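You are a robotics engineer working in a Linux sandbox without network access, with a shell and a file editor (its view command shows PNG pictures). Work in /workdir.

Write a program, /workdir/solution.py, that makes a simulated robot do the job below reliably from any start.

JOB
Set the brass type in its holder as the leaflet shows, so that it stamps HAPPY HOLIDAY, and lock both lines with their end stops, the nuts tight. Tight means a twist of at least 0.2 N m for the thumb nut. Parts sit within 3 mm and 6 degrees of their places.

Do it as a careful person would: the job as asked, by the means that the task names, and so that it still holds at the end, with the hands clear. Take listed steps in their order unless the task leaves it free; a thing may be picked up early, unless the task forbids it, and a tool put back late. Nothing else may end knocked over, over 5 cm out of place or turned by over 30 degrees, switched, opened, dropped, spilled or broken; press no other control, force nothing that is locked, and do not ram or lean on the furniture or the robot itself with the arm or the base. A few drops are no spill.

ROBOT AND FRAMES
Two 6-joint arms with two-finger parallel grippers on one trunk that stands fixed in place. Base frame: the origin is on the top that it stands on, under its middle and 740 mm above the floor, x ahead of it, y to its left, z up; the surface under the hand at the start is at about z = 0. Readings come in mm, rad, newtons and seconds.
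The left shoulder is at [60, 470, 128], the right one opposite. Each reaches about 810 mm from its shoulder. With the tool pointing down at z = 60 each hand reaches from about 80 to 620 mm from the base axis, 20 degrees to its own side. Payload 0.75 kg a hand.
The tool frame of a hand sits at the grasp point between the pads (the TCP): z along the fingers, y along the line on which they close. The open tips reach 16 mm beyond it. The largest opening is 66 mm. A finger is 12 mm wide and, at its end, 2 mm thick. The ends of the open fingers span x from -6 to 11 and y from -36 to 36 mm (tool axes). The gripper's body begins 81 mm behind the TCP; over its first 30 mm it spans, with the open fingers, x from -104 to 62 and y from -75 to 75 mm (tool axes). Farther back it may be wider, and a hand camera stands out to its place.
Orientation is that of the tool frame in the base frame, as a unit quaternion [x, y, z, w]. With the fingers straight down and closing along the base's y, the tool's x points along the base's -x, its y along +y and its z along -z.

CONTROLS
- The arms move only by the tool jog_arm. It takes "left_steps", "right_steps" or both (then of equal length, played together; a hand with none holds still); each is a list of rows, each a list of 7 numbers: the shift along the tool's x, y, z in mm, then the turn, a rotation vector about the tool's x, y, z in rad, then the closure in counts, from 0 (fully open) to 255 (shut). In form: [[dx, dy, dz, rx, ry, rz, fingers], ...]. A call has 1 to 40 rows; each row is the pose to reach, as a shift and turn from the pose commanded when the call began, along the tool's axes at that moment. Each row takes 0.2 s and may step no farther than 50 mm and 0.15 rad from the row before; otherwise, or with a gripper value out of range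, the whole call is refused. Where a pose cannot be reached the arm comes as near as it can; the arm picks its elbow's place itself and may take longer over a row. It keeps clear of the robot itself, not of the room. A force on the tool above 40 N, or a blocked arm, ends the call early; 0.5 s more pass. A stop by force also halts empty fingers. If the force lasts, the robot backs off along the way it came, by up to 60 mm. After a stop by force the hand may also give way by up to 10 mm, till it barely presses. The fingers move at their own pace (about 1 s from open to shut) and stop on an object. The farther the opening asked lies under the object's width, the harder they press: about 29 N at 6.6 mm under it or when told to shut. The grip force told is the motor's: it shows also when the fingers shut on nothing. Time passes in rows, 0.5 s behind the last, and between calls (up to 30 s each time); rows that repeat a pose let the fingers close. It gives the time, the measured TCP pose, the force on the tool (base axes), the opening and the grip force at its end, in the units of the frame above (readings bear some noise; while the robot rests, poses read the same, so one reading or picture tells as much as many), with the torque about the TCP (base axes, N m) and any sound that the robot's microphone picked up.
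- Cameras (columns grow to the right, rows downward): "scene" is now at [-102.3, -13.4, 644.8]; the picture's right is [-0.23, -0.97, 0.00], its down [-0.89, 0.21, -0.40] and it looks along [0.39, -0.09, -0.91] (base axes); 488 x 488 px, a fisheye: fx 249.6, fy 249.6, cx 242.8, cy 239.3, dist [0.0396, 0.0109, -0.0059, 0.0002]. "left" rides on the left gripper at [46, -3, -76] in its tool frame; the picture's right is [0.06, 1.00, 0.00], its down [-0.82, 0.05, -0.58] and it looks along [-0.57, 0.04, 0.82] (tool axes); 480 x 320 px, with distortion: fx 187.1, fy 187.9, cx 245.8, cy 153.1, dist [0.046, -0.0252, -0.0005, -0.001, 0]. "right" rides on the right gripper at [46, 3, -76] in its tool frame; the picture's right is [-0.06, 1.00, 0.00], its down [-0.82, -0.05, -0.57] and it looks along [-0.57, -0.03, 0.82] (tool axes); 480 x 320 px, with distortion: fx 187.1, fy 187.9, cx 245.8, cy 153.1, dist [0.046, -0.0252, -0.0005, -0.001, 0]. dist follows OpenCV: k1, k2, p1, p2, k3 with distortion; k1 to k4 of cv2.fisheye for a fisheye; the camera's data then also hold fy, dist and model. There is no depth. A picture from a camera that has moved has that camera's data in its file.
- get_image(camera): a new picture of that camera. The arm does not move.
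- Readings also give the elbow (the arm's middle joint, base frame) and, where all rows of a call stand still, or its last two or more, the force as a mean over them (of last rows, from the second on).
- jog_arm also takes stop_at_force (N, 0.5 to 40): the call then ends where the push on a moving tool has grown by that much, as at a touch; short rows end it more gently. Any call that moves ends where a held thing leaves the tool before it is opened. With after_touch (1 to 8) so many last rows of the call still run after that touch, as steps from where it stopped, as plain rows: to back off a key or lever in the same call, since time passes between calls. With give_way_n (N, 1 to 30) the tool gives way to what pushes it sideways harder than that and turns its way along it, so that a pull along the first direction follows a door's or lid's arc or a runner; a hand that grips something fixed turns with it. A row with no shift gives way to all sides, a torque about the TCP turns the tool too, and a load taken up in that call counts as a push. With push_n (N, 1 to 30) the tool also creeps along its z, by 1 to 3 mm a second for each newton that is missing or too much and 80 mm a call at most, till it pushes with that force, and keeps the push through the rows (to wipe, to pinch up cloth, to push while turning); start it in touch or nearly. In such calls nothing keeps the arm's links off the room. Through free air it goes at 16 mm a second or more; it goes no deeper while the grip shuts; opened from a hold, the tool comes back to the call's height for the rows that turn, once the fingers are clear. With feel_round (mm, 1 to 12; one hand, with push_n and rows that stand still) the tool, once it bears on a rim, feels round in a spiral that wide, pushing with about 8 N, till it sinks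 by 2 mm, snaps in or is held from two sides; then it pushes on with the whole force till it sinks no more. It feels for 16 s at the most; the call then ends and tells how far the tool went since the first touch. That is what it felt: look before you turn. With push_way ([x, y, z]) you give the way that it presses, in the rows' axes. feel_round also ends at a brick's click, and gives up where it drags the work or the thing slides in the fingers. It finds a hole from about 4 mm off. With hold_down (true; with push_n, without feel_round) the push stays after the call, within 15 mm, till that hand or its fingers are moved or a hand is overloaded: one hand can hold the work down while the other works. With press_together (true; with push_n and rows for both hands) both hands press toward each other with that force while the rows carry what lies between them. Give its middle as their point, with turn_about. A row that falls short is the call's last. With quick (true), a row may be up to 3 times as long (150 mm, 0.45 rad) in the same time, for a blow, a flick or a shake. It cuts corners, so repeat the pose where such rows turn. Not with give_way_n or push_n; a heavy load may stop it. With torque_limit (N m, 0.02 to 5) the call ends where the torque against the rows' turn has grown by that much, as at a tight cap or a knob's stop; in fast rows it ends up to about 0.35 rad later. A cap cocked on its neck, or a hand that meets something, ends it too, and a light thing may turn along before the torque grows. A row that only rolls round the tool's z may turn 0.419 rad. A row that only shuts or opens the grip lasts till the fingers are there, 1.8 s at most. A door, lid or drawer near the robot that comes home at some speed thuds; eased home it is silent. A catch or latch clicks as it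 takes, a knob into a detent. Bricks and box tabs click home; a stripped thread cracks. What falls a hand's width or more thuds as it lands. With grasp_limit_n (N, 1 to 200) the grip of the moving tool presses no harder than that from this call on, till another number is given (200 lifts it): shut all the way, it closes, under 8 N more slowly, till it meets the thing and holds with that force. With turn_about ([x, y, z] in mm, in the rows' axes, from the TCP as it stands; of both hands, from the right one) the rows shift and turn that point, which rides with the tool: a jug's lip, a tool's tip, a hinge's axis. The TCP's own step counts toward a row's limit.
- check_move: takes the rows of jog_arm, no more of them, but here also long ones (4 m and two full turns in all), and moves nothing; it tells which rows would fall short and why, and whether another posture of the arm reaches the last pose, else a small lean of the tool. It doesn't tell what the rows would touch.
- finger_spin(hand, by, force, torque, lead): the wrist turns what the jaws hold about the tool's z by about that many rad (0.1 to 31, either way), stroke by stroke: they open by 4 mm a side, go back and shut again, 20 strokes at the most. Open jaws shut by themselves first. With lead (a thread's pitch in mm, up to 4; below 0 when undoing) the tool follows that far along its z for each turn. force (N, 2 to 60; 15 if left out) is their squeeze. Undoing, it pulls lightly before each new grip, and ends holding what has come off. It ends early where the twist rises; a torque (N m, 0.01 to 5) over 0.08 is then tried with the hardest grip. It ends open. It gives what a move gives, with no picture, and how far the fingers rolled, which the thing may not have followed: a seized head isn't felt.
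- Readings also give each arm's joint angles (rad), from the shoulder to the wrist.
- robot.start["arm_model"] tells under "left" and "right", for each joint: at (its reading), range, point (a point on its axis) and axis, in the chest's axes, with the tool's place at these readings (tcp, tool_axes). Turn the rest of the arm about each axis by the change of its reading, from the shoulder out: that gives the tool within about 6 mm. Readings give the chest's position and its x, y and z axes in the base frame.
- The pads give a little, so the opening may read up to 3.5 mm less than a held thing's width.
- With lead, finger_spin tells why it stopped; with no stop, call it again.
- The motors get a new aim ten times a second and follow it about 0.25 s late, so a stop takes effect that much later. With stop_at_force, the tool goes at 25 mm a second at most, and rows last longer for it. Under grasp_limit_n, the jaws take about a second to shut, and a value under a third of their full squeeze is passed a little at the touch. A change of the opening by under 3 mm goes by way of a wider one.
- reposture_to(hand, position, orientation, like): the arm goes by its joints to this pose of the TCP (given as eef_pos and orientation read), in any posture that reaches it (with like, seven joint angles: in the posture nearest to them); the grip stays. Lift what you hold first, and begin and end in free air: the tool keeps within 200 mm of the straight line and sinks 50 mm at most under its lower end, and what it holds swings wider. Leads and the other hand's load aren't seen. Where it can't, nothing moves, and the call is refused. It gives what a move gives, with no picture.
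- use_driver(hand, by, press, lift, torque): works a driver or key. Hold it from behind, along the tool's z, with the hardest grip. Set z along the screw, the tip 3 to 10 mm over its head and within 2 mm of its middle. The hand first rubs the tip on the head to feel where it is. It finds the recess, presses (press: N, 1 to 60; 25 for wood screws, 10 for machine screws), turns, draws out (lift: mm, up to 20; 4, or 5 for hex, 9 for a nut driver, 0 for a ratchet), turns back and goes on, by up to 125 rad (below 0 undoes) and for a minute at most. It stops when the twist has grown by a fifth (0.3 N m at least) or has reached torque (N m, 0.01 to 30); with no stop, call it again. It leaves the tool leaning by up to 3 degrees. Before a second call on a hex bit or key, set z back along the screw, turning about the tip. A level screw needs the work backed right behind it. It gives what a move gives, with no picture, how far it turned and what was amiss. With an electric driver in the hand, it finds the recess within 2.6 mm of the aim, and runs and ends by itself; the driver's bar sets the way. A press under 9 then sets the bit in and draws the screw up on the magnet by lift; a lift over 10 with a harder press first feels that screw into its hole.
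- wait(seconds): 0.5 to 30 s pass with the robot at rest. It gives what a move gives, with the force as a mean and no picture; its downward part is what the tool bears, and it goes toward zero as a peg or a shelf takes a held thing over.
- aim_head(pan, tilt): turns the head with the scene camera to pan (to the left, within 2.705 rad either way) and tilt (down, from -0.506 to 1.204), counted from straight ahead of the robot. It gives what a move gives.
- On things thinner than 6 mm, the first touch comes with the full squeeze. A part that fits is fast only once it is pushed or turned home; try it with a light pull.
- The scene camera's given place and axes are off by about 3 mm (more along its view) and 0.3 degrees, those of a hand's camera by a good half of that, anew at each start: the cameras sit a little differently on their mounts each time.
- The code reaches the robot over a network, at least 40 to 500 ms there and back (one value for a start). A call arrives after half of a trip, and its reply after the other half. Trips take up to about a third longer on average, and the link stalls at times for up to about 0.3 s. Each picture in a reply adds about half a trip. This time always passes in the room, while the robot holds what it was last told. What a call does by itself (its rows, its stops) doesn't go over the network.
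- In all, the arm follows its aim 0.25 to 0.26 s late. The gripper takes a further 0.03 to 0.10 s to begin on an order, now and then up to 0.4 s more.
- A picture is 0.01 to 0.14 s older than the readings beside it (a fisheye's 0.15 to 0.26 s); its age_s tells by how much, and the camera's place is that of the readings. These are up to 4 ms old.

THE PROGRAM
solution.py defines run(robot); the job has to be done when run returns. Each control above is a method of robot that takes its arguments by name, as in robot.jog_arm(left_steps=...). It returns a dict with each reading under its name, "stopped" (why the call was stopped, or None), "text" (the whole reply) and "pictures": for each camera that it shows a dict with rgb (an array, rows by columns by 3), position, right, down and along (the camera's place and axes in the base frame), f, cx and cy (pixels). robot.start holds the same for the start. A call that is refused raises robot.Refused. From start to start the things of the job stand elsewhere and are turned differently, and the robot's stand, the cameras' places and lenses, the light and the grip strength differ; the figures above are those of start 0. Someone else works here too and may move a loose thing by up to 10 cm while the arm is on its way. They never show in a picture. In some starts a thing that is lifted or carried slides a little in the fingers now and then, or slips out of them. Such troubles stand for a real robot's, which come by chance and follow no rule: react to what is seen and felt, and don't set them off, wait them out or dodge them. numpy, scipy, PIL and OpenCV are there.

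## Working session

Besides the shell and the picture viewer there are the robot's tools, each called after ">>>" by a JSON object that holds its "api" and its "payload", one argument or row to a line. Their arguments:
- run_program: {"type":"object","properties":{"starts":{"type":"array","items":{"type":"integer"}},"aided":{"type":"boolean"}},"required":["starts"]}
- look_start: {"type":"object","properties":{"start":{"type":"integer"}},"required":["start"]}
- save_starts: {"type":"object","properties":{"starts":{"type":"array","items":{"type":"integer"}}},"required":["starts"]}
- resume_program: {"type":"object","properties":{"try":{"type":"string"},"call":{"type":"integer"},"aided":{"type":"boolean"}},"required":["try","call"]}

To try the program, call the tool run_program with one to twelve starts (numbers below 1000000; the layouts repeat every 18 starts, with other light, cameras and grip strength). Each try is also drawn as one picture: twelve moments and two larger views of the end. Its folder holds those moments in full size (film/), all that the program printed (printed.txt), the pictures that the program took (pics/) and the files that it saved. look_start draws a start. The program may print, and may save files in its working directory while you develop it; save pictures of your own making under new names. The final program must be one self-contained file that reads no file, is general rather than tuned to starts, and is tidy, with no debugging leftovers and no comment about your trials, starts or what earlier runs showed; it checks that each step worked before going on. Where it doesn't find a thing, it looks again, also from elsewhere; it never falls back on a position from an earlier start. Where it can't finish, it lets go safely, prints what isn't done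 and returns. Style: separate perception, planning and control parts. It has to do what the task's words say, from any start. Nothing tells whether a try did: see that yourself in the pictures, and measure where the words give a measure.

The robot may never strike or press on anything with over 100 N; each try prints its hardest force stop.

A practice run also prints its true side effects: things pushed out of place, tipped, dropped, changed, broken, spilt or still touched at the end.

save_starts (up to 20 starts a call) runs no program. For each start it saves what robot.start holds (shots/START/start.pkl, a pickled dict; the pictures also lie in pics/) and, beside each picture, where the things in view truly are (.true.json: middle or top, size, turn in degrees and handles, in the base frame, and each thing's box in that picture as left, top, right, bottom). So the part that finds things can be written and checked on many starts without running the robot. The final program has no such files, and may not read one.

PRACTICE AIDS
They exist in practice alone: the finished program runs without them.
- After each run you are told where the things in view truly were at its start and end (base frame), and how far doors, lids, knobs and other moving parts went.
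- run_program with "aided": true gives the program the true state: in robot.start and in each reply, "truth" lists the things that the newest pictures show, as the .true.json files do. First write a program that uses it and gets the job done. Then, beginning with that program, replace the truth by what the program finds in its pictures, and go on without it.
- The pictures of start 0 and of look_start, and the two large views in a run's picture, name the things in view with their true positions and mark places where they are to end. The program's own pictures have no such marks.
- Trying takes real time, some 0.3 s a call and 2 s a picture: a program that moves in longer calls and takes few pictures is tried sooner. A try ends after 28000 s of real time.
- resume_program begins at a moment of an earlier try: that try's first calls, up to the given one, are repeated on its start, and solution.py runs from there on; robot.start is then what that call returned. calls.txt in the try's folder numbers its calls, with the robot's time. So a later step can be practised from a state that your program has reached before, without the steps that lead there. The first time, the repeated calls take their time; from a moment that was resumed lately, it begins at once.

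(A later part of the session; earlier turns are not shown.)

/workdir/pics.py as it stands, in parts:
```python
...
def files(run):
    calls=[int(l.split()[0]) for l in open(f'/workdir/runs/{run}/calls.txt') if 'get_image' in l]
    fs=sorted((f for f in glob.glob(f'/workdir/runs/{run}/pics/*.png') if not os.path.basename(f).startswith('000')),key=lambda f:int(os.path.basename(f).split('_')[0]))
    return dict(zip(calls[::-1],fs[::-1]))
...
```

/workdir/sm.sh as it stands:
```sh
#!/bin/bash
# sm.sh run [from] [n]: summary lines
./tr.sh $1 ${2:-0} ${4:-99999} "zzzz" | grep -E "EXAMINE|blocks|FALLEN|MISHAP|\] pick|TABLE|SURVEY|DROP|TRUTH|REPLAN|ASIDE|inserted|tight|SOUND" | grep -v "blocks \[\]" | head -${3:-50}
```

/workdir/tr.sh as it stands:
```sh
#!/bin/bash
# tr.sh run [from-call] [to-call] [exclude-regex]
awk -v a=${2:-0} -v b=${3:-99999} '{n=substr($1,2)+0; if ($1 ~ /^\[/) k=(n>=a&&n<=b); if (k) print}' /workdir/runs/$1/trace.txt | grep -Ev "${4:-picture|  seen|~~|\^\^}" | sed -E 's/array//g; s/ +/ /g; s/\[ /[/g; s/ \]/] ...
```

```bash
cd /workdir && cat src/4_atlas.py src/3_table.py
```

```text
# =============================================================================
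# Perception: where everything is, and where the arms truly are
# =============================================================================

@dataclass(eq=False)
class Part:
    """A thing that rests level: x, y, the height of its top, and its yaw."""
    kind: str
    state: np.ndarray
    size: tuple = None
    posture: str = "standing"
    prior: np.ndarray = None
    doubt: np.ndarray = None
    views: list = field(default_factory=list)

    def __post_init__(self):
        self.state = np.array(self.state, float)
        self.size = self.size or SIZE.get(self.kind)

    @classmethod
    def at(cls, kind, pose, **more):
        return cls(kind, [*pose[:3, 3], yaw_of(pose)], **more)

    @property
    def pose(self):
        return level(*self.state)


SURE_RANGE = 190.0  # from farther off, a calibrated camera does not name new parts

Sighting = namedtuple("Sighting", "side joints mark place seen weights")


class Atlas:
    """Fits the things' poses and the arms' reading errors to all that the hands' cameras saw.

    An arm's errors are the offsets of its six joints and the shift and turn of its camera.
    """

    ERROR_DOUBT = np.r_[np.radians([1, 1, 1, 3, 3, 3]), [1.3] * 3, np.radians([0.2] * 3)]

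    def __init__(self, chains):
        self.chains = chains
        self.reader = GlyphReader()
        self.clear()

    def clear(self):
        self.errors = {side: np.zeros(12) for side in SIDES}
        self.table = self.holder = self.leaflet = None
        self.hints = []
        self.parts = []
        self.seated = {}
        self.marks = []
        self.sightings = []
        self.covariance = np.diag(np.tile(self.ERROR_DOUBT, 2) ** 2)

    def offsets(self, side):
        return self.errors[side][:6]

    def take_table(self, table):
        """Takes in a view from the head: forgets parts that are gone, and notes unknown things."""
        self.table = table
        if table.leaflet is not None:
            self.leaflet = table.leaflet
        if self.holder is None:
            self.holder = Part.at("holder", table.holder)
            self._add_mark(self.holder, (6, 6, 0.1, 0.03))
        self.parts = [part for part in self.parts if part.posture == "standing" and any(
            apart(part.state, pose[:3, 3]) < 22 for _, pose in table.things)]
        self.hints = []
        for kind, pose in table.things:
            if not self.is_seated(pose[:3, 3], 10):
                self.expect(kind, pose)

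    def is_seated(self, point, margin=3.0):
        return any(depth_within(part.pose, part.size, point) > -margin
                   for part in self.seated.values())

    def on_holder(self, point, margin=0.0):
        plate = self.holder.pose @ frame((PLATE_MIDDLE, 0, 0))
        return bool(depth_within(plate, PLATE_SIZE, point[:3]) > -margin)

    def known(self):
        return self.parts + list(self.seated.values())

    def is_printed(self, pose):
        """Whether something seen is only a picture in the leaflet."""
        x, y, _ = carry(inverse(self.leaflet), pose[:3, 3])
        return x > 5 and abs(y) < LEAFLET_WIDTH / 2 + 5

    def unexplained(self):
        """The things in the head's view for which no part is known."""
        hints, parts = list(self.hints), list(self.parts)
        for hint, part in sorted(itertools.product(hints, parts),
                                 key=lambda pair: apart(pair[0].state, pair[1].state)):
            if hint in hints and part in parts and apart(hint.state, part.state) < 24:
                hints.remove(hint)
                parts.remove(part)
        return hints

    def add(self, part, keep=()):
        """Enters a part, instead of any that was thought to be in its place."""
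        self.parts = [other for other in self.parts
                      if other in keep or apart(other.state, part.state) > 16] + [part]

    def forget(self, part):
        self.parts = [other for other in self.parts if other is not part]
        hint = min(self.hints, key=lambda hint: apart(hint.state, part.state), default=None)
        if hint and apart(hint.state, part.state) < 24:
            self.hints.remove(hint)

    def doubt(self, part):
        """A part was not seen where it should be; its place is worth another look."""
        if part in self.parts:
            self.forget(part)
            self.expect(part.kind, part.pose)

    def expect(self, kind, pose):
        """Notes that something should show near a pose."""
        kind = rough_kind(kind)
        top = self.ground(pose[:3, 3])[0] + SIZE[kind][2]
        self.hints.append(Part(kind, [*pose[:2, 3], top, yaw_of(pose)]))

    def ground(self, point):
        """The height of what lies under a point, and its doubt."""
        if self.on_holder(point):
            return (PLATE_TOP + RAIL_TOP) / 2, 3.0
        inside = max((depth_within(*tray, point[:3]) for tray in self.table.trays), default=-np.inf)
        if -12 < inside < 18:
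            return TRAY_FLOOR / 2, 3.0
        return TRAY_FLOOR * (inside > 0), 0.3

    def camera_pose(self, side, joints):
        errors, chain = self.errors[side], self.chains[side]
        return (chain.pose(joints + errors[:6]) @ frame(errors[6:9]) @ chain.mount
                @ frame(rotation=turn_matrix(errors[9:])))

    def correct(self, picture):
        picture.pose = self.camera_pose(picture.side, picture.joints)

    def absorb(self, picture):
        """Takes in a hand camera's picture, and returns the loose parts that it shows."""
        self.correct(picture)
        glyphs = [match for match in self.reader.read(picture)
                  if not self.is_seated(match.pose[:3, 3]) and not self.is_printed(match.pose)]
        seen = self._enter(picture, glyphs)
        hardware = []
        for thing in [part for part in self.parts if part in self.marks] + self.unexplained():
            kind = {"block": "nut"}.get(thing.kind, thing.kind)
            pose = level(*thing.state[:2], self.ground(thing.state)[0] + SIZE[kind][2],
                         thing.state[3])
            if (kind in ("nut", "stop") and picture.range_to(pose[:3, 3]) < 200
                    and picture.shows(pose[None, :3, 3])):
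                match = (find_nut(picture, pose, 15) if kind == "nut" else
                         find_stop(picture, pose, 15, self.on_holder(thing.state)))
                if match and not self.is_seated(match.pose[:3, 3]) and all(
                        apart(match.pose[:3, 3], other.pose[:3, 3]) > 15
                        for other in hardware + glyphs):
                    hardware.append(match)
        seen += self._enter(picture, hardware)
        self.parts = [part for part in self.parts
                      if part.posture == "lying" or not self.is_seated(part.state[:3], 0)]
        self.absorb_words(picture)
        return seen

    def _enter(self, picture, matches):
        """Ties each match to the part that it fits, or to a new part."""
        seen, matches = [], [(match, self._sighting(picture, match)) for match in matches]
        for match, sighting in sorted(matches, key=lambda pair: sum(
                part.kind == pair[0].kind for part in self.parts)):
            known = [(self._surprise(sighting._replace(mark=part)), index, part)
                     for index, part in enumerate(self.parts)
                     if part.kind == match.kind and part in self.marks and part not in seen]
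            if known and min(known)[0] < 5.0:
                part = min(known)[2]
                if part.kind in TWINS and self._spread(sighting._replace(mark=part)) > 9:
                    continue
            elif picture.range_to(match.pose[:3, 3]) > SURE_RANGE and self.words_seen(picture.side):
                continue
            else:
                part = Part.at(match.kind, self.camera_pose(picture.side, picture.joints)
                               @ sighting.seen)
                self.add(part, keep=seen)
                self._add_mark(part, (100, 100, 3, 1))
            self.sightings.append(sighting._replace(mark=part))
            seen.append(part)
            if known and self._spread(sighting._replace(mark=part)) > 3:
                self._solve()
        if matches:
            self._solve()
            self.correct(picture)
        return seen

    def absorb_words(self, picture):
        middle = np.array([-RAIL_LENGTH / 2, 0, RAIL_TOP])
        probe = self._sighting(picture, Match("holder", self.holder.pose @ frame(middle), 1))
        reach = np.clip(4 * self._spread(probe._replace(mark=self.holder, place=middle)), 2.5, 25)
        words = find_words(picture, self.holder.pose, round(reach * 2) / 2)
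        self.sightings += [self._sighting(picture, match)._replace(mark=self.holder, place=place)
                           for place, match in words]
        if words:
            self._solve()
            self.correct(picture)

    def words_seen(self, side):
        return sum(each.mark is self.holder and each.side == side for each in self.sightings)

    def _add_mark(self, part, doubt):
        part.prior, part.doubt = part.state.copy(), np.array(doubt, float)
        self.marks.append(part)
        self.covariance = np.pad(self.covariance, (0, 4))
        self.covariance[-4:, -4:] = np.diag(part.doubt ** 2)

    @staticmethod
    def _sighting(picture, match):
        """A match in the camera's frame, weighted across the ray, along it and in yaw."""
        seen = inverse(picture.pose) @ match.pose
        distance = np.linalg.norm(seen[:3, 3])
        ray = seen[:3, 3] / distance
        across = np.cross((0, 1, 0), ray)
        across /= np.linalg.norm(across)
        sideways = np.hypot(0.3 * distance / picture.focal[0], 0.15)
        is_type = match.kind in TYPE_WIDTH
        weights = np.zeros((4, 4))
        weights[:3, :3] = [across / sideways, np.cross(ray, across) / sideways,
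                           ray * is_type / (0.025 * distance)]
        if is_type or match.kind == "stop":
            weights[3, 3] = 1 / np.radians(5 if match.kind == "O" else 1.5)
        return Sighting(picture.side, picture.joints, None, np.zeros(3), seen, weights)

    def _linearised(self, sighting):
        """A sighting's weighted misfit, its slopes, and the unknowns that these belong to."""
        side, mark = sighting.side, sighting.mark
        tool, points, axes = self.chains[side].links(sighting.joints + self.offsets(side))
        camera = self.camera_pose(side, sighting.joints)
        place = carry(mark.pose, sighting.place)
        x, y, z = local = carry(inverse(camera), place)
        lever = place - mark.state[:3]
        to_camera = camera[:3, :3].T
        slopes = np.zeros((4, 16))
        slopes[:3, :6] = -to_camera @ np.cross(axes, place - points).T
        slopes[:3, 6:9] = -to_camera @ tool[:3, :3]
        slopes[:3, 9:12] = [[0, -z, y], [z, 0, -x], [-y, x, 0]]
        slopes[:3, 12:15] = to_camera
        slopes[:3, 15] = to_camera @ (-lever[1], lever[0], 0)
        slopes[3, :6], slopes[3, 9:12], slopes[3, 15] = -axes[:, 2], -camera[2, :3], 1
        period = np.pi if mark.kind in SAME_WHEN_TURNED else 2 * np.pi
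        misfit = np.r_[local - sighting.seen[:3, 3],
                       wrap(mark.state[3] - yaw_of(camera @ sighting.seen), period)]
        unknowns = np.r_[12 * SIDES.index(side) + np.arange(12),
                         24 + 4 * self.marks.index(mark) + np.arange(4)]
        return sighting.weights @ misfit, sighting.weights @ slopes, unknowns

    def _surprise(self, sighting):
        """How many standard deviations a sighting lies from what was expected."""
        misfit, slopes, unknowns = self._linearised(sighting)
        expected = slopes @ self.covariance[np.ix_(unknowns, unknowns)] @ slopes.T + 2 * np.eye(4)
        return np.sqrt(misfit @ np.linalg.solve(expected, misfit))

    def _spread(self, sighting):
        """How far from its expected place a mark may show, as a standard deviation."""
        _, slopes, unknowns = self._linearised(sighting)
        slopes = slopes[:2] / np.linalg.norm(sighting.weights[0])
        return np.sqrt(np.trace(slopes @ self.covariance[np.ix_(unknowns, unknowns)] @ slopes.T))

    def _solve(self):
        for part in self.parts:
            if part in self.marks:
                height, part.doubt[2] = self.ground(part.state)
                part.prior[2] = height + part.size[2]
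        doubt = np.concatenate([self.ERROR_DOUBT] * 2 + [mark.doubt for mark in self.marks])
        prior = np.concatenate([np.zeros(24)] + [mark.prior for mark in self.marks])
        for iteration in range(8):
            state = np.concatenate([*self.errors.values()] + [mark.state for mark in self.marks])
            normal, gradient = np.diag(doubt ** -2), (state - prior) / doubt ** 2
            for index, sighting in enumerate(self.sightings):
                misfit, slopes, unknowns = self._linearised(sighting)
                fresh = iteration == 0 and index >= len(self.sightings) - 12
                weight = 1.0 if fresh else 1 / (1 + misfit @ misfit / 16)
                normal[np.ix_(unknowns, unknowns)] += weight * slopes.T @ slopes
                gradient[unknowns] += weight * slopes.T @ misfit
            self.covariance = np.linalg.inv(normal)
            step = -self.covariance @ gradient
            state += step
            self.errors = dict(zip(SIDES, state[:24].reshape(2, 12)))
            for mark, values in zip(self.marks, state[24:].reshape(-1, 4)):
                mark.state = values
            if np.abs(step[:24] / doubt[:24]).max() < 0.05 and np.abs(step[24:]).max() < 3:
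                break
# =============================================================================
# Perception: the whole table, from the head's camera
# =============================================================================

class TableView:
    """What the head's camera shows, drawn as a map: holder, trays, leaflet and loose things."""

    CELL, HEIGHT = 2.0, 9.0
    MIDDLE, HALF = (300.0, 0.0), (500.0, 800.0)

    def __init__(self, picture):
        self.points = grid(*self.HALF, self.CELL) + (*self.MIDDLE, self.HEIGHT)
        rgb = picture.read(picture.rgb, self.points)
        near = np.hypot(self.points[..., 0] - 250, self.points[..., 1]) < 400
        rgb *= TABLE_COLOUR / np.median(rgb[near & (rgb[..., 1] > 1.2 * rgb[..., 0])], 0)
        red, green, blue = np.moveaxis(np.log(rgb), -1, 0)
        self.light = green - np.log(TABLE_COLOUR[1])
        self.yellow = cv2.GaussianBlur((red + green) / 2 - blue, (0, 0), 1.5)
        self.bare = (red - green < -0.3) & (self.yellow < 0.2)
        self.grey = (red - green > -0.3) & (self.yellow < 0.2)
        self.holder = self._holder()
        wood = opened(self.yellow > 0.22, 33)
        self.trays = [(raised(pose, -self.HEIGHT), size)
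                      for pose, size in rectangles(self.points, wood)
                      if 170 < size[0] < 240 and 105 < size[1] < 160]
        self.on_holder = self._cells([] if self.holder is None else
                                     [(self.holder @ frame((PLATE_MIDDLE, 0, 0)), PLATE_SIZE)], 4)
        self.on_trays = self._cells(self.trays, 2)
        self.clutter = opened(~(self.bare | self.on_holder | self.on_trays), 27)
        self.leaflet = self._leaflet(picture.pose[:3, 3])
        self.bystanders = [(pose, size) for pose, size in rectangles(self.points, self.clutter)
                           if size[0] < 280 and pose[0, 3] > 400]
        ground = cv2.blur(np.float32(self.bare | self.on_holder | self.on_trays), (41, 41))
        self.on_table = (ground > 0.45) & ~grown(self.clutter, 7)
        for x, y, _, radius in ROBOT_BODY:
            self.on_table &= np.hypot(self.points[..., 0] - x, self.points[..., 1] - y) > radius - 8
        self.things = [(kind, pose) for kind, pose in self._brass() + self._stops()
                       if self.in_reach(pose[:3, 3])]

    @staticmethod
    def in_reach(point):
        """Whether a hand gets there. Beside and behind the arms' bases it does not."""
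        x, y = point[0], abs(point[1])
        widest = 380 if x < 0 else 470 if x < 185 else 680
        return x > -150 and y < widest and 100 < from_arm_base(point)[0] < 720

    def _cells(self, outlines, margin):
        cells = np.zeros(self.light.shape, bool)
        for pose, size in outlines:
            cells |= depth_within(pose, size, self.points) > -margin
        return cells

    def _holder(self):
        plate = ~self.bare & (self.yellow < 0.2) & (self.light > -0.75)
        for pose, size in rectangles(self.points, opened(closed(plate, 19) & ~self.bare, 31)):
            if np.all(np.abs(size - PLATE_SIZE) < 22):
                yaw = wrap(yaw_of(pose) + np.pi / 2, np.pi) - np.pi / 2
                return level(*pose[:2, 3], 0, yaw) @ frame((-PLATE_MIDDLE, 0, 0))
        return None

    def _leaflet(self, eye):
        """The middle of the leaflet's foot, with x pointing into it."""
        white = self.grey & (self.light > 0.1) & (self.points[..., 0] > 200)
        cells = max(regions(self.clutter), key=lambda cells: white[cells[:, 1], cells[:, 0]].sum())
        rows = np.unique(cells[:, 1])
        front = self.points[rows, [cells[cells[:, 1] == row, 0].min() for row in rows]]
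        x, y = (eye + (front - eye) * eye[2] / (eye[2] - self.HEIGHT))[:, :2].T
        lines = [np.polyfit(y[[first, first + 60]], x[[first, first + 60]], 1)
                 for first in range(0, len(y) - 60, 5)]
        foot = max((np.abs(np.polyval(line, y) - x) < 5 for line in lines), key=np.sum, default=[])
        if np.sum(foot) * self.CELL < 0.6 * LEAFLET_WIDTH:
            return None
        line = np.polyfit(y[foot], x[foot], 1)
        middle = (y[foot].min() + y[foot].max()) / 2
        return level(np.polyval(line, middle), middle, 0, -np.arctan(line[0]))

    def _brass(self):
        """Blocks of brass: type or nuts, which a hand's camera has yet to tell apart."""
        wood = np.median(self.yellow[self.on_trays]) if self.trays else 0
        excess = np.maximum(self.yellow - np.where(self.on_trays, wood, 0.05), 0)
        excess = cv2.GaussianBlur(np.float32(excess), (0, 0), 2.5)
        peaks = (excess > 0.12) & (excess >= cv2.dilate(excess, disc(17))) & self.on_table
        return [("block", frame((*point[:2], 0))) for point in self.points[peaks]]

    def _stops(self):
        """Dark bars. One that stands on its edge mirrors the table and is not grey."""
        found = []
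        for tint, limit in ((self.grey, -0.55), (self.grey, -0.4), (self.grey, -0.25),
                            (self.yellow < 0.2, -0.75), (self.yellow < 0.2, -0.4)):
            dark = tint & (self.light < np.where(self.on_holder, -0.6, limit))
            dark = opened(closed(dark & self.on_table, 5), 5 if tint is not self.grey else 7)
            for pose, size in rectangles(self.points, dark):
                if (56 < size[0] < 90 and 10 < size[1] < 40
                        and all(apart(pose[:3, 3], other[:3, 3]) > 20 for other in found)):
                    found.append(pose)
        return [("stop", pose) for pose in found]

    def bare_spots(self, radius):
        """Points of the table, well away from its edges, with nothing on it within a radius."""
        room = cv2.distanceTransform(np.uint8(~opened(~self.bare, 5)), cv2.DIST_L2, 5) * self.CELL
        spots = self.points[::10, ::10, :2][room[::10, ::10] > radius]
        return spots[np.all(np.abs(spots - (270, 0)) < (250, 450), axis=1)]
```

```bash
cd /workdir && for s in 66 69 70 75 76 77; do echo "=== $s"; n=$(grep -n "DROP" runs/024_start$s/trace.txt | tail -1 | sed -E 's/.*\[([0-9]+) [0-9]+s\].*/\1/'); W=200 ./sm.sh 024_start$s $n 40 | grep -v "TABLE\|EXAMINE" | sed -E 's/TRUTH/T/' | awk '{k=$0; sub(/^\[[0-9]+ [0-9]+s\] /,"",k); if (k!=p[k]) print; p[k]=k}' | head -15; done; echo == 67; W=200 ./sm.sh 024_start67 780 60 | grep -v "TABLE\|EXAMINE" | awk '{k=$0; sub(/^\[[0-9]+ [0-9]+s\] /,"",k); if (k!=p[k]) print; p[k]=k}' | head -22
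```

```text
=== 66
[1580 4412s] DROP stop row 25 [383.3 155.3 84.5] yaw 99
[1581 4413s] MISHAP test slip
[1588 4427s] T [('stop', [363.0, 140.0, 29.0], 90, 95.0)]
[1600 4470s] blocks [('stop', '[360.3 137.2 25.] yaw -86', ([77., 28.]))]
[1608 4488s] MISHAP no way to bring stop to its place
[1624 4546s] blocks [('stop', '[360.8 137.4 25.] yaw -86', ([77., 27.]))]
[1648 4624s] blocks [('stop', '[360.2 137.6 25.] yaw -88', ([77., 30.]))]
[1672 4706s] blocks [('stop', '[360.2 137.2 25.] yaw -85', ([77., 28.]))]
[1696 4781s] blocks [('stop', '[360.1 137.1 25.] yaw -85', ([77., 28.]))]
[1720 4859s] blocks [('stop', '[361.2 137.3 25.] yaw -88', ([76., 27.]))]
[1746 4942s] blocks [('stop', '[359.9 137.1 25.] yaw -87', ([77., 30.]))]
=== 69
[664 2055s] DROP H row 17 [240.6 -64.9 83.3] yaw 89
[665 2057s] MISHAP test slip
[674 2076s] T []
[705 2204s] pick left * standing [296.6 24. 36.] yaw 90 way 0 0 2 gap 7 cost 0.0 relay [380. 120. 23.] yaw -90
[709 2253s] REPLAN
[713 2274s] pick left * standing [297.1 23.8 35.9] yaw 90 way 0 0 2 gap 7 cost 0.0 relay [380. 120. 23.] yaw -90
[723 2314s] pick right * standing [297.1 23.8 35.3] yaw 90 way 0 0 2 gap 7 cost 0.0 relay [380. -20. 23.] yaw 90
[749 2379s] pick left H standing [290.3 7.6 55.9] yaw 91 way 0 0 0 gap 7 cost 0.0 relay [160. 20. 23.] yaw -90
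[761 2433s] pick right Y standing [104.6 -143.4 23.2] yaw -163 way 180 0 0 gap 7 cost 0.0 final
[781 2481s] inserted -0.7997056527708928
[787 2492s] pick right * standing [379.6 -20.8 23.] yaw -90 way 180 0 2 gap 7 cost 0.0 final
[808 2561s] pick right * standing [379.5 -20.1 23.] yaw -90 way 180 0 2 gap 7 cost 0.0 final
[832 2639s] blocks [('block', '[246. 171.5 15.] yaw 0', ([36., 18.]))]
[878 2800s] blocks [('block', '[303. -321.5 15.] yaw 90', ([36., 14.]))]
[886 2834s] blocks [('block', '[301.4 -325.8 20.] yaw 87', ([27., 13.])), ('block', '[239.8 -292.2 20.] yaw 90', ([22., 10.]))]
=== 70
[635 1745s] DROP Y row 11 [238.4 -35.1 82.4] yaw 158
[636 1747s] MISHAP test slip
[644 1764s] T [('y', [229.0, -122.0, 11.0], 90, 19.0), ('type', [368.0, 356.0, 17.0], 180, -47.0), ('a', [258.0, 18.0, 9.0], 90, -63.0)]
[714 1991s] pick right Y standing [395.9 -152.7 27.9] yaw -90 way 0 0 0 gap 7 cost 0.0 relay [160. 20. 23.] yaw 90
[739 2054s] pick left Y standing [161.7 19.6 23.] yaw 90 way 180 0 0 gap 7 cost 0.0 final
[758 2105s] inserted 0.27439168791268287
[835 2340s] blocks [('block', '[233.4 -121.1 15.] yaw -72', ([24., 19.]))]
[851 2405s] FALLEN 5 [233.1 -120.9 22.] yaw 108 [20.7 16.5 22.] [0.54 1.25 1.26 1.28]
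[853 2405s] pick right block lying [233.1 -120.9 22.] yaw 108 way 180 -42 0 gap 7 cost 3.5 relay [189.9 -142.8 15.] yaw -120
[882 2476s] T [('type', [368.0, 356.0, 17.0], 180, -47.0), ('a', [258.0, 18.0, 9.0], 90, -63.0)]
[942 2658s] blocks [('block', '[260.8 21.2 15.] yaw 90', ([25., 24.]))]
[963 2750s] FALLEN 5 [261. 22.2 17.4] yaw -91 [20.8 22. 17.4] [0.66 1.29 1.28 1.3]
[965 2750s] pick right block lying [261. 22.2 17.4] yaw -91 way 0 36 0 gap 7 cost 3.0 relay [167.7 6.7 14.2] yaw 120
[979 2785s] MISHAP the right arm stopped: stopped in row 9 (right hand): the held thing left the tool; the commanded pose is now the measured one
[988 2803s] T [('type', [368.0, 356.0, 17.0], 180, -47.0), ('a', [253.0, 2.0, 12.0], 180, -91.0)]
=== 75
[747 2009s] DROP nut row 11 [287.3 168.6 73.7] yaw 120
[748 2011s] MISHAP test slip
[756 2028s] T []
[767 2065s] inserted has_nut False
[969 2666s] MISHAP no way to bring nut to its place
[973 2675s] T [('nut', [339.0, 189.0, 34.0], 144, -47.0)]
=== 76
[548 1778s] DROP stop row 7 [180.3 60. 85.4] yaw 120
[549 1780s] MISHAP test slip
[558 1797s] T [('o', [436.0, -173.0, 9.0], 90, 155.0), ('stop', [173.0, 116.0, 11.0], 90, -59.0)]
[619 2035s] blocks [('stop', '[526.1 -651.9 15.] yaw -22', ([69., 46.]))]
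[629 2077s] FALLEN 5 [580.5 -629.7 3.4] yaw -5 [1.1 0. 3.4] [0.08 0.06 0.09 0.09]
[634 2097s] blocks [('stop', '[176. 112. 15.] yaw -60', ([72., 12.]))]
[655 2165s] FALLEN 5 [175.8 112. 19.8] yaw -60 [69. 10.3 19.8] [0.1 0.06 0.04 0.07]
[657 2165s] pick left stop lying [175.8 112. 19.8] yaw -60 way 0 0 0 gap 7 cost 0.0 relay [160. 120. 19.8] yaw -60
[692 2246s] T [('o', [436.0, -173.0, 9.0], 90, 155.0), ('stop', [169.0, 133.0, 11.0], 90, -60.0)]
[711 2321s] blocks [('stop', '[172.3 129.8 15.] yaw -60', ([72., 12.]))]
[732 2390s] FALLEN 5 [172.1 129.6 20.4] yaw -60 [68.9 9.8 20.4] [0.11 0.06 0.03 0.06]
[734 2390s] pick left stop lying [172.1 129.6 20.4] yaw -60 way 0 0 0 gap 7 cost 0.0 relay [180. 200. 20.4] yaw -60
[768 2471s] T [('o', [436.0, -173.0, 9.0], 90, 155.0), ('stop', [189.0, 213.0, 11.0], 90, -60.0)]
[785 2545s] blocks [('stop', '[192.4 209.5 15.] yaw -60', ([72., 11.]))]
[804 2615s] FALLEN 5 [192.6 209.9 19.7] yaw -60 [68.6 10.8 19.7] [0.1 0.06 0.02 0.04]
=== 77
[180 526s] DROP stop row 11 [331.1 205.1 83.8] yaw -86
[180 526s] MISHAP test slip
[188 542s] T [('stop', [336.0, 198.0, 22.0], 17, 107.0)]
[193 562s] pick left stop standing [335. 197.7 25.] yaw -73 way 0 0 0 gap 7 cost 1.5 final
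[201 583s] MISHAP stop is not between the fingers as it should be
[207 598s] T [('stop', [336.0, 198.0, 22.0], 22, 108.0)]
[212 618s] pick left stop standing [335.5 197.4 25.] yaw -73 way 0 0 0 gap 7 cost 1.5 final
[227 656s] T [('stop', [336.0, 198.0, 22.0], 26, 107.0)]
[232 676s] pick left stop standing [335.4 197.7 25.] yaw 107 way 0 0 0 gap 7 cost 1.5 final
[254 746s] pick left stop standing [335.2 197.5 25.] yaw 107 way 0 0 0 gap 7 cost 1.5 final
[271 795s] T [('stop', [336.0, 198.0, 22.0], 27, 107.0)]
[276 815s] pick left stop standing [335.4 197.6 25.] yaw -73 way 0 0 22 gap 7 cost 2.2 relay [440. 280. 10.] yaw 60
[289 855s] T [('stop', [336.0, 197.0, 22.0], 28, 106.0)]
[294 875s] pick left stop standing [335.5 197.1 25.] yaw -74 way 0 0 22 gap 7 cost 2.2 relay [460. 340. 10.] yaw 0
[308 917s] T [('stop', [336.0, 197.0, 22.0], 31, 106.0)]
== 67
[789 2403s] pick right block lying [440. 80. 22.3] yaw -90 way 0 36 0 gap 7 cost 3.0 relay [440. 59.8 14.5] yaw 90
[813 2473s] pick left * standing [440.1 70.9 23.] yaw -0 way 0 0 2 gap 7 cost 0.0 final
[831 2518s] inserted 0.2445754950809551
[837 2528s] pick left H standing [320.6 193.1 21.5] yaw -42 way 0 -12 0 gap 4 cost 4.9 final
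[839 2535s] REPLAN
[844 2550s] pick left H standing [322.1 195. 23.9] yaw -46 way 0 -12 0 gap 7 cost 1.0 final
[851 2574s] pick left H standing [322.1 194.9 24.] yaw -46 way 0 0 0 gap 7 cost 1.5 final
[862 2600s] MISHAP H is not between the fingers as it should be
[868 2616s] TRUTH [('h', [323.0, 192.0, 9.0], 90, 35.0)]
[897 2738s] blocks [('block', '[320.1 196.5 17.5] yaw -69', ([26., 24.]))]
[908 2788s] FALLEN 5 [319.7 196.6 15.4] yaw -69 [20.5 22.3 12.9] [0.41 1.05 1.13 1.04]
[908 2788s] MISHAP no way to bring H to its place
[944 2931s] blocks [('block', '[320.2 196.3 17.5] yaw -68', ([26., 24.]))]
[955 2980s] FALLEN 5 [319.9 196.6 15.] yaw -70 [20.6 22.5 12.5] [0.42 1.05 1.05 1.04]
[990 3124s] blocks [('block', '[320. 196.5 17.5] yaw -69', ([26., 24.]))]
[1001 3173s] FALLEN 5 [319.6 196.9 15.4] yaw -70 [20.4 22.5 12.9] [0.44 1.07 1.12 1.03]
[1037 3317s] blocks [('block', '[320. 196.3 17.5] yaw -68', ([26., 24.]))]
[1048 3366s] FALLEN 5 [319.6 196.4 15.2] yaw -72 [20.2 22.6 12.7] [0.42 1.05 1.07 1.06]
[1084 3511s] blocks [('block', '[320. 196.7 17.5] yaw -69', ([25., 24.]))]
[1095 3560s] FALLEN 5 [319.7 196.7 15.4] yaw -69 [20.5 22.3 12.9] [0.44 1.04 1.11 1.05]
[1142 3752s] FALLEN 5 [319.6 196.5 15.4] yaw -70 [20.9 22.2 12.9] [0.42 1.04 1.11 1.08]
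```

```bash
cd /workdir && grep -n "^def \|^class " src/2_pictures.py src/1_common.py | cut -d: -f2,3 | tr '\n' ';' | cut -c1-2500; echo; sed -n '/^def find_nut/,$p' src/2_pictures.py; sed -n '/^def hand_outline/,/^class/p' src/1_common.py
```

```text
8:def sample(image, pixels);18:def disc(diameter);22:def opened(mask, diameter);26:def closed(mask, diameter);30:def grown(mask, diameter);34:def regions(mask);41:def grid(half_x, half_y, step);48:def rectangles(points, mask);58:class Picture;92:class HandPicture(Picture);130:class Pattern;215:def arc(x, y, radius_x, radius_y, first=0, last=360);220:def ring(radius);257:def glyph_pattern(kind);265:def word_pattern(word);286:class GlyphReader;352:def find_stop(picture, pose, reach, on_steel=False);362:def find_nut(picture, pose, reach);374:def find_mark(picture, kind, pose, free=(0, 1));385:def find_words(picture, holder, reach);404:def stuff(picture, kind, point, known);427:def find_outlines(picture, kind, point, known);437:def fit_box(pictures, kind, outline, floor, known);463:def yellowness(pictures, pose, size);476:def find_fallen(pictures, kind, outline, floor, known);52:def rough_kind(kind);57:def rot(axis, angle);64:def frame(position=(0, 0, 0), rotation=None);72:def level(x, y, z, yaw);76:def raised(pose, height);80:def inverse(pose);84:def carry(pose, points);89:def yaw_of(pose);93:def wrap(angle, period=2 * np.pi);97:def turn_vector(rotation);101:def turn_matrix(vector);105:def apart(a, b);110:def from_arm_base(point);116:def is_beside_base(point);120:def depth_within(pose, size, points);125:def box_corners(pose, size);130:def hand_outline(opening);143:class Chain;205:def squared(axes);211:def picture_pose(picture);

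def find_nut(picture, pose, reach):
    """A nut that lies within `reach` of a pose, or None."""
    for pattern in NUTS:
        match = pattern.fit(picture, pattern.search(picture, pose, reach).pose, free=(0, 1))
        red, _, blue = picture.read(picture.rgb, carry(match.pose, ring(8))).T
        brass_or_glare = np.all((red > 1.5 * blue) | (red > 0.85 * picture.rgb.max()))
        if (match.score > 0.85 and brass_or_glare and picture.shows(pattern.outline(match.pose))
                and find_mark(picture, "nut", match.pose) is not None):
            return match
    return None


def find_mark(picture, kind, pose, free=(0, 1)):
    """How a part's glyph or hole lies from where a pose has it, or None if it is not near."""
    if kind in HOLES:
        face = np.median(picture.read(picture.rgb, carry(pose, ring(7))), 0)
        picture.channel["unlike"] = np.minimum(
            np.linalg.norm(np.log(picture.rgb / face), axis=-1), 0.6)
    pattern, least = (HOLES[kind], 0.6) if kind in HOLES else (GLYPHS[kind], 0.82)
    match = pattern.fit(picture, pattern.search(picture, pose, 5).pose, free)
    return inverse(pose) @ match.pose if match.score > least else None


def find_words(picture, holder, reach):
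    """The holder's words that a picture shows, as (place in the holder's frame, match)."""
    found = []
    for pattern, place in WORDS:
        pose = holder @ frame(place)
        if picture.range_to(pose[:3, 3]) < 190 and picture.shows(pattern.outline(pose)):
            match = pattern.fit(picture, pattern.search(picture, pose, reach).pose, free=(0, 1))
            if match.score > 0.7 and picture.shows(pattern.outline(match.pose)):
                found.append((place, match))
    shifts = np.array([match.pose[:3, 3] - carry(holder, place) for place, match in found])
    agreeing = [word for word, shift in zip(found, shifts)
                if np.sum(np.linalg.norm(shifts - shift, axis=1) < 2.0) > 1]
    return found if reach < 4 else agreeing


# =============================================================================
# Perception: parts that have fallen over
# =============================================================================

def stuff(picture, kind, point, known):
    """How surely each pixel shows a stop's dark steel, or a block's brass, from -1 to 1.

    The fingers and the known parts count neither way.
    """
    red, green, blue = np.moveaxis(np.log(picture.rgb), -1, 0)
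    yellow = (red + green) / 2 - blue
    if kind == "stop":
        dark = np.median(picture.read(green, point + ring(50))) - green
        grey = np.minimum(0.25 - np.abs(yellow), 0.17 - np.abs(green - red))
        likeness = np.maximum(np.minimum(grey, dark - 0.3), dark - 0.9)
    else:
        likeness = np.maximum(yellow - 0.7, np.minimum(yellow - 0.35, 3 * (green - red + 0.1)))
    likeness = np.clip(np.float32(8 * likeness), -1, 1)
    hand, tool = hand_outline(picture.opening)[:, :3], picture.pose @ inverse(picture.mount)
    solids = [carry(tool, hand[(hand[:, 2] > -50) & (sign * hand[:, 1] > 0)]) for sign in (-1, 1)]
    solids += [box_corners(raised(part.pose, 1.5), np.add(part.size, 3))
               for part in known if apart(part.state, point) < 130]
    for corners in solids:
        cv2.fillConvexPoly(likeness, cv2.convexHull(np.int32(picture.project(corners).round())), 0)
    return likeness


def find_outlines(picture, kind, point, known):
    """The rectangles round unknown stops or blocks near a point, the nearest first."""
    points = point + grid(70, 70, 0.5)
    mask = opened(closed(picture.read(stuff(picture, kind, point, known), points) > 0, 5), 13)
    least, most = (45, 95) if kind == "stop" else (14, 45)
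    return sorted(((pose, size) for pose, size in rectangles(points, mask)
                   if least < size[0] < most and picture.shows(pose[None, :3, 3])),
                  key=lambda outline: apart(outline[0][:3, 3], point))


def fit_box(pictures, kind, outline, floor, known):
    """The pose and size of the box on a floor that best covers a thing in all pictures."""
    pose, size = outline
    row_sums = [np.cumsum(stuff(picture, kind, pose[:3, 3], known), 1) for picture in pictures]
    shares = np.linspace(0.02, 0.98, 25)[:, None, None]

    def box(values):
        x, y, height, turn, length, width = values
        return level(x, y, floor + height, turn / size[0]), np.array([length, width, height])

    def uncovered(values):
        total = 0.0
        for picture, sums in zip(pictures, row_sums):
            hull = cv2.convexHull(np.float32(picture.project(box_corners(*box(values)))))[:, 0]
            edges = np.roll(hull, -1, 0) - hull
            total -= sample(sums, hull + shares * edges - (0.5, 0)).mean(0) @ edges[:, 1]
        return total

    guesses = np.array([[*pose[:2, 3], 16, (yaw_of(pose) + turn) * size[0], *size]
                        for turn in (0, -0.4, 0.4)])
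    fits = [minimize(uncovered, guess, method="Nelder-Mead", options={
        "initial_simplex": guess + 4 * np.eye(7, 6), "xatol": 0.1, "fatol": 1})
        for guess in guesses]
    return box(min(fits, key=lambda fit: fit.fun).x)


def yellowness(pictures, pose, size):
    """How yellow a box's side toward its x is, in the picture that faces it best, if any does."""
    side = pose @ frame((size[0] / 2, 0, -size[2] / 2), rot("y", np.pi / 2))

    def facing(picture):
        return carry(inverse(side), picture.pose[:3, 3])[2] / picture.range_to(side[:3, 3])

    picture = max(pictures, key=facing)
    points = carry(side, grid(max(size[2] / 2 - 2.5, 1), max(size[1] / 2 - 2.5, 1), 0.5))
    red, green, blue = np.log(picture.read(picture.rgb, points)).T
    return np.median((red + green) / 2 - blue) if facing(picture) > 0.35 else np.nan


def find_fallen(pictures, kind, outline, floor, known):
    """A fallen part's pose and size.

    A block's x points to its glyph, which is its least yellow side. If none shows on a high
    block, which is then upside down or a nut on its rim, x points across it.
    """
    pose, size = fit_box(pictures, kind, outline, floor, known)
    sizes = size, size[[1, 0, 2]]
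    turned = [(pose @ level(0, 0, 0, turn * np.pi / 2), sizes[turn % 2]) for turn in range(4)]
    if kind == "stop":
        return max(turned, key=lambda box: box[1][0])
    yellow = np.array([yellowness(pictures, *box) for box in turned])
    plainness = np.nan_to_num(yellow / np.nanmax([*yellow, 1.1]), nan=0.76)
    plainness += [box[1][0] < 17 for box in turned]
    if plainness.min() < 0.74 or size[2] < 19:
        return turned[plainness.argmin()]
    return min(turned, key=lambda box: box[1][0])
def hand_outline(opening):
    """Points on the hand in the tool's frame, each with the room that it needs."""
    back, across, outer, sign = np.meshgrid((0, 3, 6, 10, 15, 21, 30, 45, 65), (0, 0.5, 1), (0, 1),
                                            (-1, 1))
    fingers = np.stack([-6 - 0.05 * back + across * (17 + 0.2 * back),
                        sign * (opening / 2 + outer * (3 + 0.42 * back)),
                        FINGERTIP - back, 0.5 + 0.05 * back], -1).reshape(-1, 4)
    body = itertools.product(np.linspace(-104, 62, 7), np.linspace(-75, 75, 7), (-81, -111), [4])
    camera = itertools.product((63,), (-22, 0, 22), (-64, -110), [4])
    wrist = itertools.product((-50, 0, 50), (-40, 0, 40), (-150, -200, -235), [4])
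    return np.vstack([fingers, *body, *camera, *wrist])


class Chain:
```

```bash
cd /workdir && cat > pm.py <<'E'
import sys,cv2,numpy as np,pics
# pm.py out cols scale run:call ...   (nearest earlier-or-equal picture)
out,cols,sc=sys.argv[1],int(sys.argv[2]),float(sys.argv[3]); ims=[]
for a in sys.argv[4:]:
    r,c=a.split(':'); b,s=r.split('_'); fs=pics.files(f'{b}_start{s}'); c=max(k for k in fs if k<=int(c))
    im=cv2.imread(fs[c]); im=im[:240,60:420] if im.shape[0]==320 else cv2.resize(im[130:290,120:360],(360,240))
    im=(255*(im/255.)**0.75).astype(np.uint8)
    im=cv2.resize(im,None,fx=sc,fy=sc,interpolation=cv2.INTER_CUBIC); cv2.putText(im,f'{s}:{c}',(5,20),0,.6,(0,0,255),2); ims.append(im)
while len(ims)%cols: ims.append(ims[0]*0)
cv2.imwrite(out,np.vstack([np.hstack(ims[i:i+cols]) for i in range(0,len(ims),cols)]))
E
python3 pm.py m1.png 4 1 024_67:897 024_71:815 024_72:713 024_74:285 024_73:123 024_73:126 024_73:133 024_66:1600 024_77:195 024_75:767 024_75:764 024_69:680 024_69:709 024_69:751 024_70:1040 024_76:634
```

```text
(no output)
```

View /workdir/m1.png

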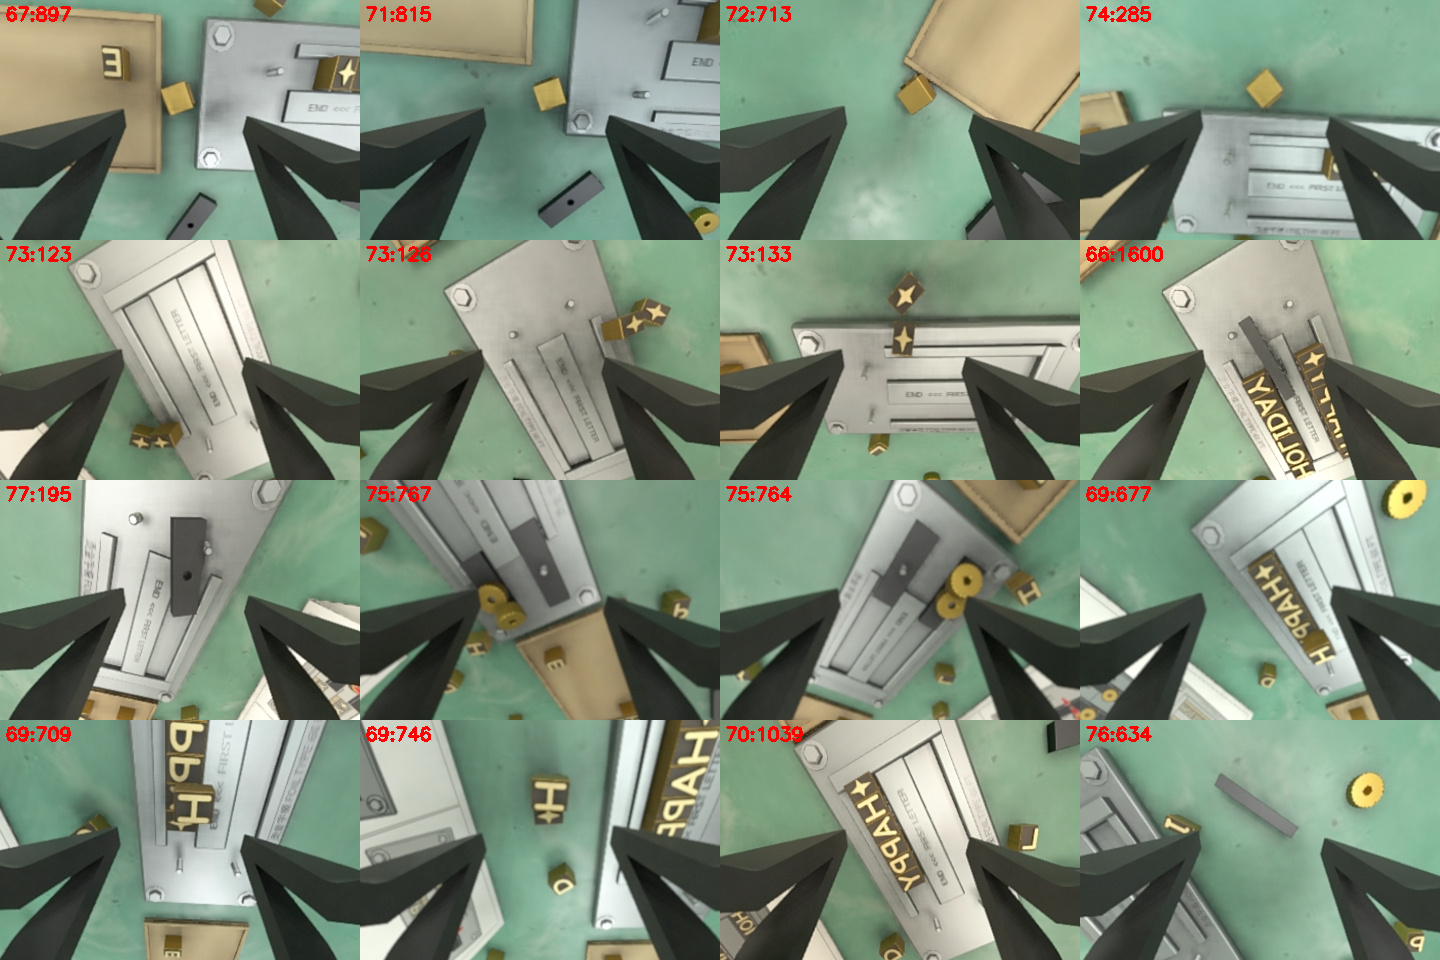

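```bash
cd /workdir && W=200 ./tr.sh 024_start70 1040 1175 "picture|seen|settle|go z|TABLE|blocks \[\]|mark" | cut -c1-210 | head -24; echo; W=200 ./tr.sh 024_start75 756 830 "picture|settle|go z|TABLE" | cut -c1-120 | head -24; echo;  W=200 ./tr.sh 024_start66 1596 1610 "picture|settle|go z|TABLE" | cut -c1-150 | head; ls runs/024_start{66,70,73}/ck_* | xargs -n1 basename | sort -t_ -k2 -n | tr '\n' ' ' | cut -c1-50
```

```text
[1041 2974s] === checkpoint 6 *
[1045 2986s] TRUTH [('type', [368.0, 356.0, 17.0], 180, -47.0), ('a', [253.0, 2.0, 12.0], 180, -91.0)]
[1082 3097s] EXAMINE [242. -594. 23. 0.]
[1087 3117s] EXAMINE [314. -594. 23. 0.]
[1094 3143s] blocks [('block', '[255.8 4.5 15.] yaw 0', ([24., 20.]))]
[1115 3221s] FALLEN 5 [255.7 4.7 22.9] yaw 89 [17.1 21.7 22.9] [1.27 1.3 1.22 1.29]
[1115 3221s] EXAMINE [255.71 4.69 23. 0.]
[1117 3221s] pick left block lying [255.7 4.7 22.9] yaw 89 way 0 36 0 gap 7 cost 3.0 relay [221.8 -69.5 13.4] yaw -30
[1136 3271s] held opening 21.0 hold-plan [0.12 0. 0.35] [0. -0.33 0.]
[1140 3284s] ASIDE
[1151 3308s] === checkpoint 6 *
[1153 3308s] pick left block lying [240. -80. 22.9] yaw 60 way 0 36 0 gap 7 cost 3.0 relay [221.8 -69.5 13.4] yaw -30
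[1172 3345s] held opening 21.3 hold-plan [-0.22 0. 1.44] [0. -0.44 0.]

[756 2028s] TRUTH []
[759 2039s] seen Y parts 16 unexpl 0 words 92 off [0.37 -0.04 0.08 -1.03 1.81 0.6] [-0.01 1.52 1.16] holder [313.33 22.1
[759 2039s] blocks []
[762 2050s] seen E parts 16 unexpl 0 words 92 off [0.37 -0.04 0.08 -1.03 1.81 0.6] [-0.01 1.52 1.17] holder [313.33 22.1
[762 2050s] blocks []
[762 2050s] === checkpoint 3 nut
[764 2054s] seen parts 16 unexpl 0 words 93 off [0.37 -0.04 0.08 -1.03 1.81 0.6] [-0.02 1.52 1.16] holder [313.32 22.11]
[767 2065s] seen LE parts 16 unexpl 0 words 95 off [0.37 -0.05 0.09 -1.03 1.81 0.59] [-0.02 1.52 1.17] holder [313.32 22
[767 2065s] inserted has_nut False
[771 2077s] TRUTH []
[773 2085s] seen EH parts 16 unexpl 0 words 95 off [0.37 -0.05 0.09 -1.03 1.81 0.59] [-0.01 1.51 1.17] holder [313.32 22
[773 2085s] blocks []
[775 2090s] seen parts 16 unexpl 0 words 95 off [0.37 -0.05 0.09 -1.03 1.81 0.59] [-0.01 1.51 1.17] holder [313.32 22.12
[775 2090s] blocks []
[777 2098s] seen H parts 16 unexpl 0 words 98 off [0.37 -0.05 0.09 -1.03 1.81 0.59] [-0.01 1.49 1.16] holder [313.3 22.1
[777 2098s] blocks []
[780 2107s] seen parts 16 unexpl 0 words 99 off [0.37 -0.05 0.09 -1.03 1.81 0.59] [-0.02 1.5 1.17] holder [313.3 22.13] 
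[780 2107s] blocks []
[783 2112s] seen D parts 16 unexpl 0 words 99 off [0.37 -0.05 0.09 -1.03 1.81 0.59] [-0.02 1.51 1.17] holder [313.3 22.1
[783 2112s] blocks []
[786 2115s] seen HPH parts 16 unexpl 0 words 99 off [0.37 -0.05 0.09 -1.03 1.81 0.6] [-0.01 1.52 1.17] holder [313.3 22.
[786 2115s] blocks []
[789 2123s] seen D* parts 16 unexpl 0 words 99 off [0.37 -0.05 0.09 -1.03 1.81 0.6] [-0.03 1.53 1.15] holder [313.29 22.
[789 2123s] blocks []

[1597 4455s] seen parts 5 unexpl 0 words 214 off [0.02 0.18 -0.51 -0.29 0.71 -3.7] [2.74 0.58 -1.63] holder [369.55 22.66] -90.22
[1597 4455s] blocks []
[1600 4470s] seen parts 5 unexpl 0 words 216 off [0.02 0.18 -0.51 -0.29 0.71 -3.69] [2.73 0.58 -1.62] holder [369.54 22.66] -90.22
[1600 4470s] blocks [('stop', '[360.3 137.2 25.] yaw -86', ([77., 28.]))]
[1602 4476s] mark stop-set 0.62 (([-1.73, 3.91]), '-4.9')
[1602 4476s] seen (stop) parts 6 unexpl 0 words 216 off [0.02 0.18 -0.51 -0.29 0.71 -3.69] [2.73 0.58 -1.62] holder [369.54 22.66] -90.22
[1604 4480s] seen parts 6 unexpl 0 words 217 off [0.02 0.18 -0.51 -0.29 0.71 -3.69] [2.73 0.58 -1.63] holder [369.54 22.66] -90.22
[1604 4480s] mark * 0.99 (([0.2 , 0.33]), '-0.4')
[1604 4480s] mark H 0.99 (([0.08, 0.34]), '0.2')
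[1604 4480s] mark A 0.99 (([0.35, 0.36]), '0.1')
ck_89.pkl ck_90.pkl ck_97.pkl ck_105.pkl ck_110.pk
```

```bash
cd /workdir && W=200 ./tr.sh 024_start70 1136 1648 "picture|settle|go z|TABLE|blocks \[\]|TRUTH|checkp" | cut -c1-150 | sed -E 's/ parts.*//' | head -32; W=200 ./sm.sh 024_start70 1173 60 | grep -v "TRUTH\|TABLE" | cut -c1-140| head -40 | tail -14
```

```text
[1136 3271s] held opening 21.0 hold-plan [0.12 0. 0.35] [0. -0.33 0.]
[1140 3284s] seen Y
[1140 3284s] ASIDE
[1144 3295s] seen Y
[1151 3308s] seen Y
[1153 3308s] pick left block lying [240. -80. 22.9] yaw 60 way 0 36 0 gap 7 cost 3.0 relay [221.8 -69.5 13.4] yaw -30
[1156 3312s] seen Y
[1172 3345s] held opening 21.3 hold-plan [-0.22 0. 1.44] [0. -0.44 0.]
[1176 3356s] seen Y
[1176 3356s] ASIDE
[1180 3367s] seen Y
[1187 3380s] seen Y
[1189 3380s] pick left block lying [240. -80. 22.9] yaw 60 way 0 36 0 gap 7 cost 3.0 relay [221.8 -69.5 13.4] yaw -30
[1192 3384s] seen Y
[1203 3408s] held opening 21.3 hold-plan [1.69 0. 0.84] [0. -0.05 0.]
[1207 3418s] seen Y
[1207 3418s] ASIDE
[1211 3429s] seen Y
[1218 3442s] seen Y
[1220 3442s] pick left block lying [240. -80. 22.9] yaw 60 way 0 36 0 gap 7 cost 3.0 relay [221.8 -69.5 13.4] yaw -30
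[1223 3446s] seen Y
[1237 3475s] held opening 21.3 hold-plan [-0.72 0. 0.45] [0. -0.13 0.]
[1241 3485s] seen Y
[1241 3485s] ASIDE
[1245 3496s] seen Y
[1252 3510s] seen Y
[1254 3510s] pick left block lying [240. -80. 22.9] yaw 60 way 0 36 0 gap 7 cost 3.0 relay [221.8 -69.5 13.4] yaw -30
[1257 3514s] seen Y
[1271 3543s] held opening 21.3 hold-plan [-0.16 0. 1.05] [0. 0.09 0.]
[1275 3555s] seen Y
[1275 3555s] ASIDE
[1279 3566s] seen Y
[1600 4422s] pick left block lying [240. 0. 17.3] yaw 180 way 0 36 0 gap 7 cost 3.0 relay [226.9 7.6 14.8] yaw -30
[1616 4456s] ASIDE
[1629 4480s] pick left block lying [240. 0. 17.3] yaw 180 way 0 36 0 gap 7 cost 3.0 relay [226.9 7.6 14.8] yaw -30
[1646 4515s] ASIDE
[1648 4527s] MISHAP no spot to put block on
[1648 4527s] ASIDE
[1648 4527s] MISHAP no spot to put block on
[1648 4527s] ASIDE
[1648 4527s] MISHAP no spot to put block on
[1648 4527s] ASIDE
[1648 4527s] MISHAP no spot to put block on
[1648 4527s] ASIDE
[1648 4527s] MISHAP no spot to put block on
[1648 4527s] ASIDE
```

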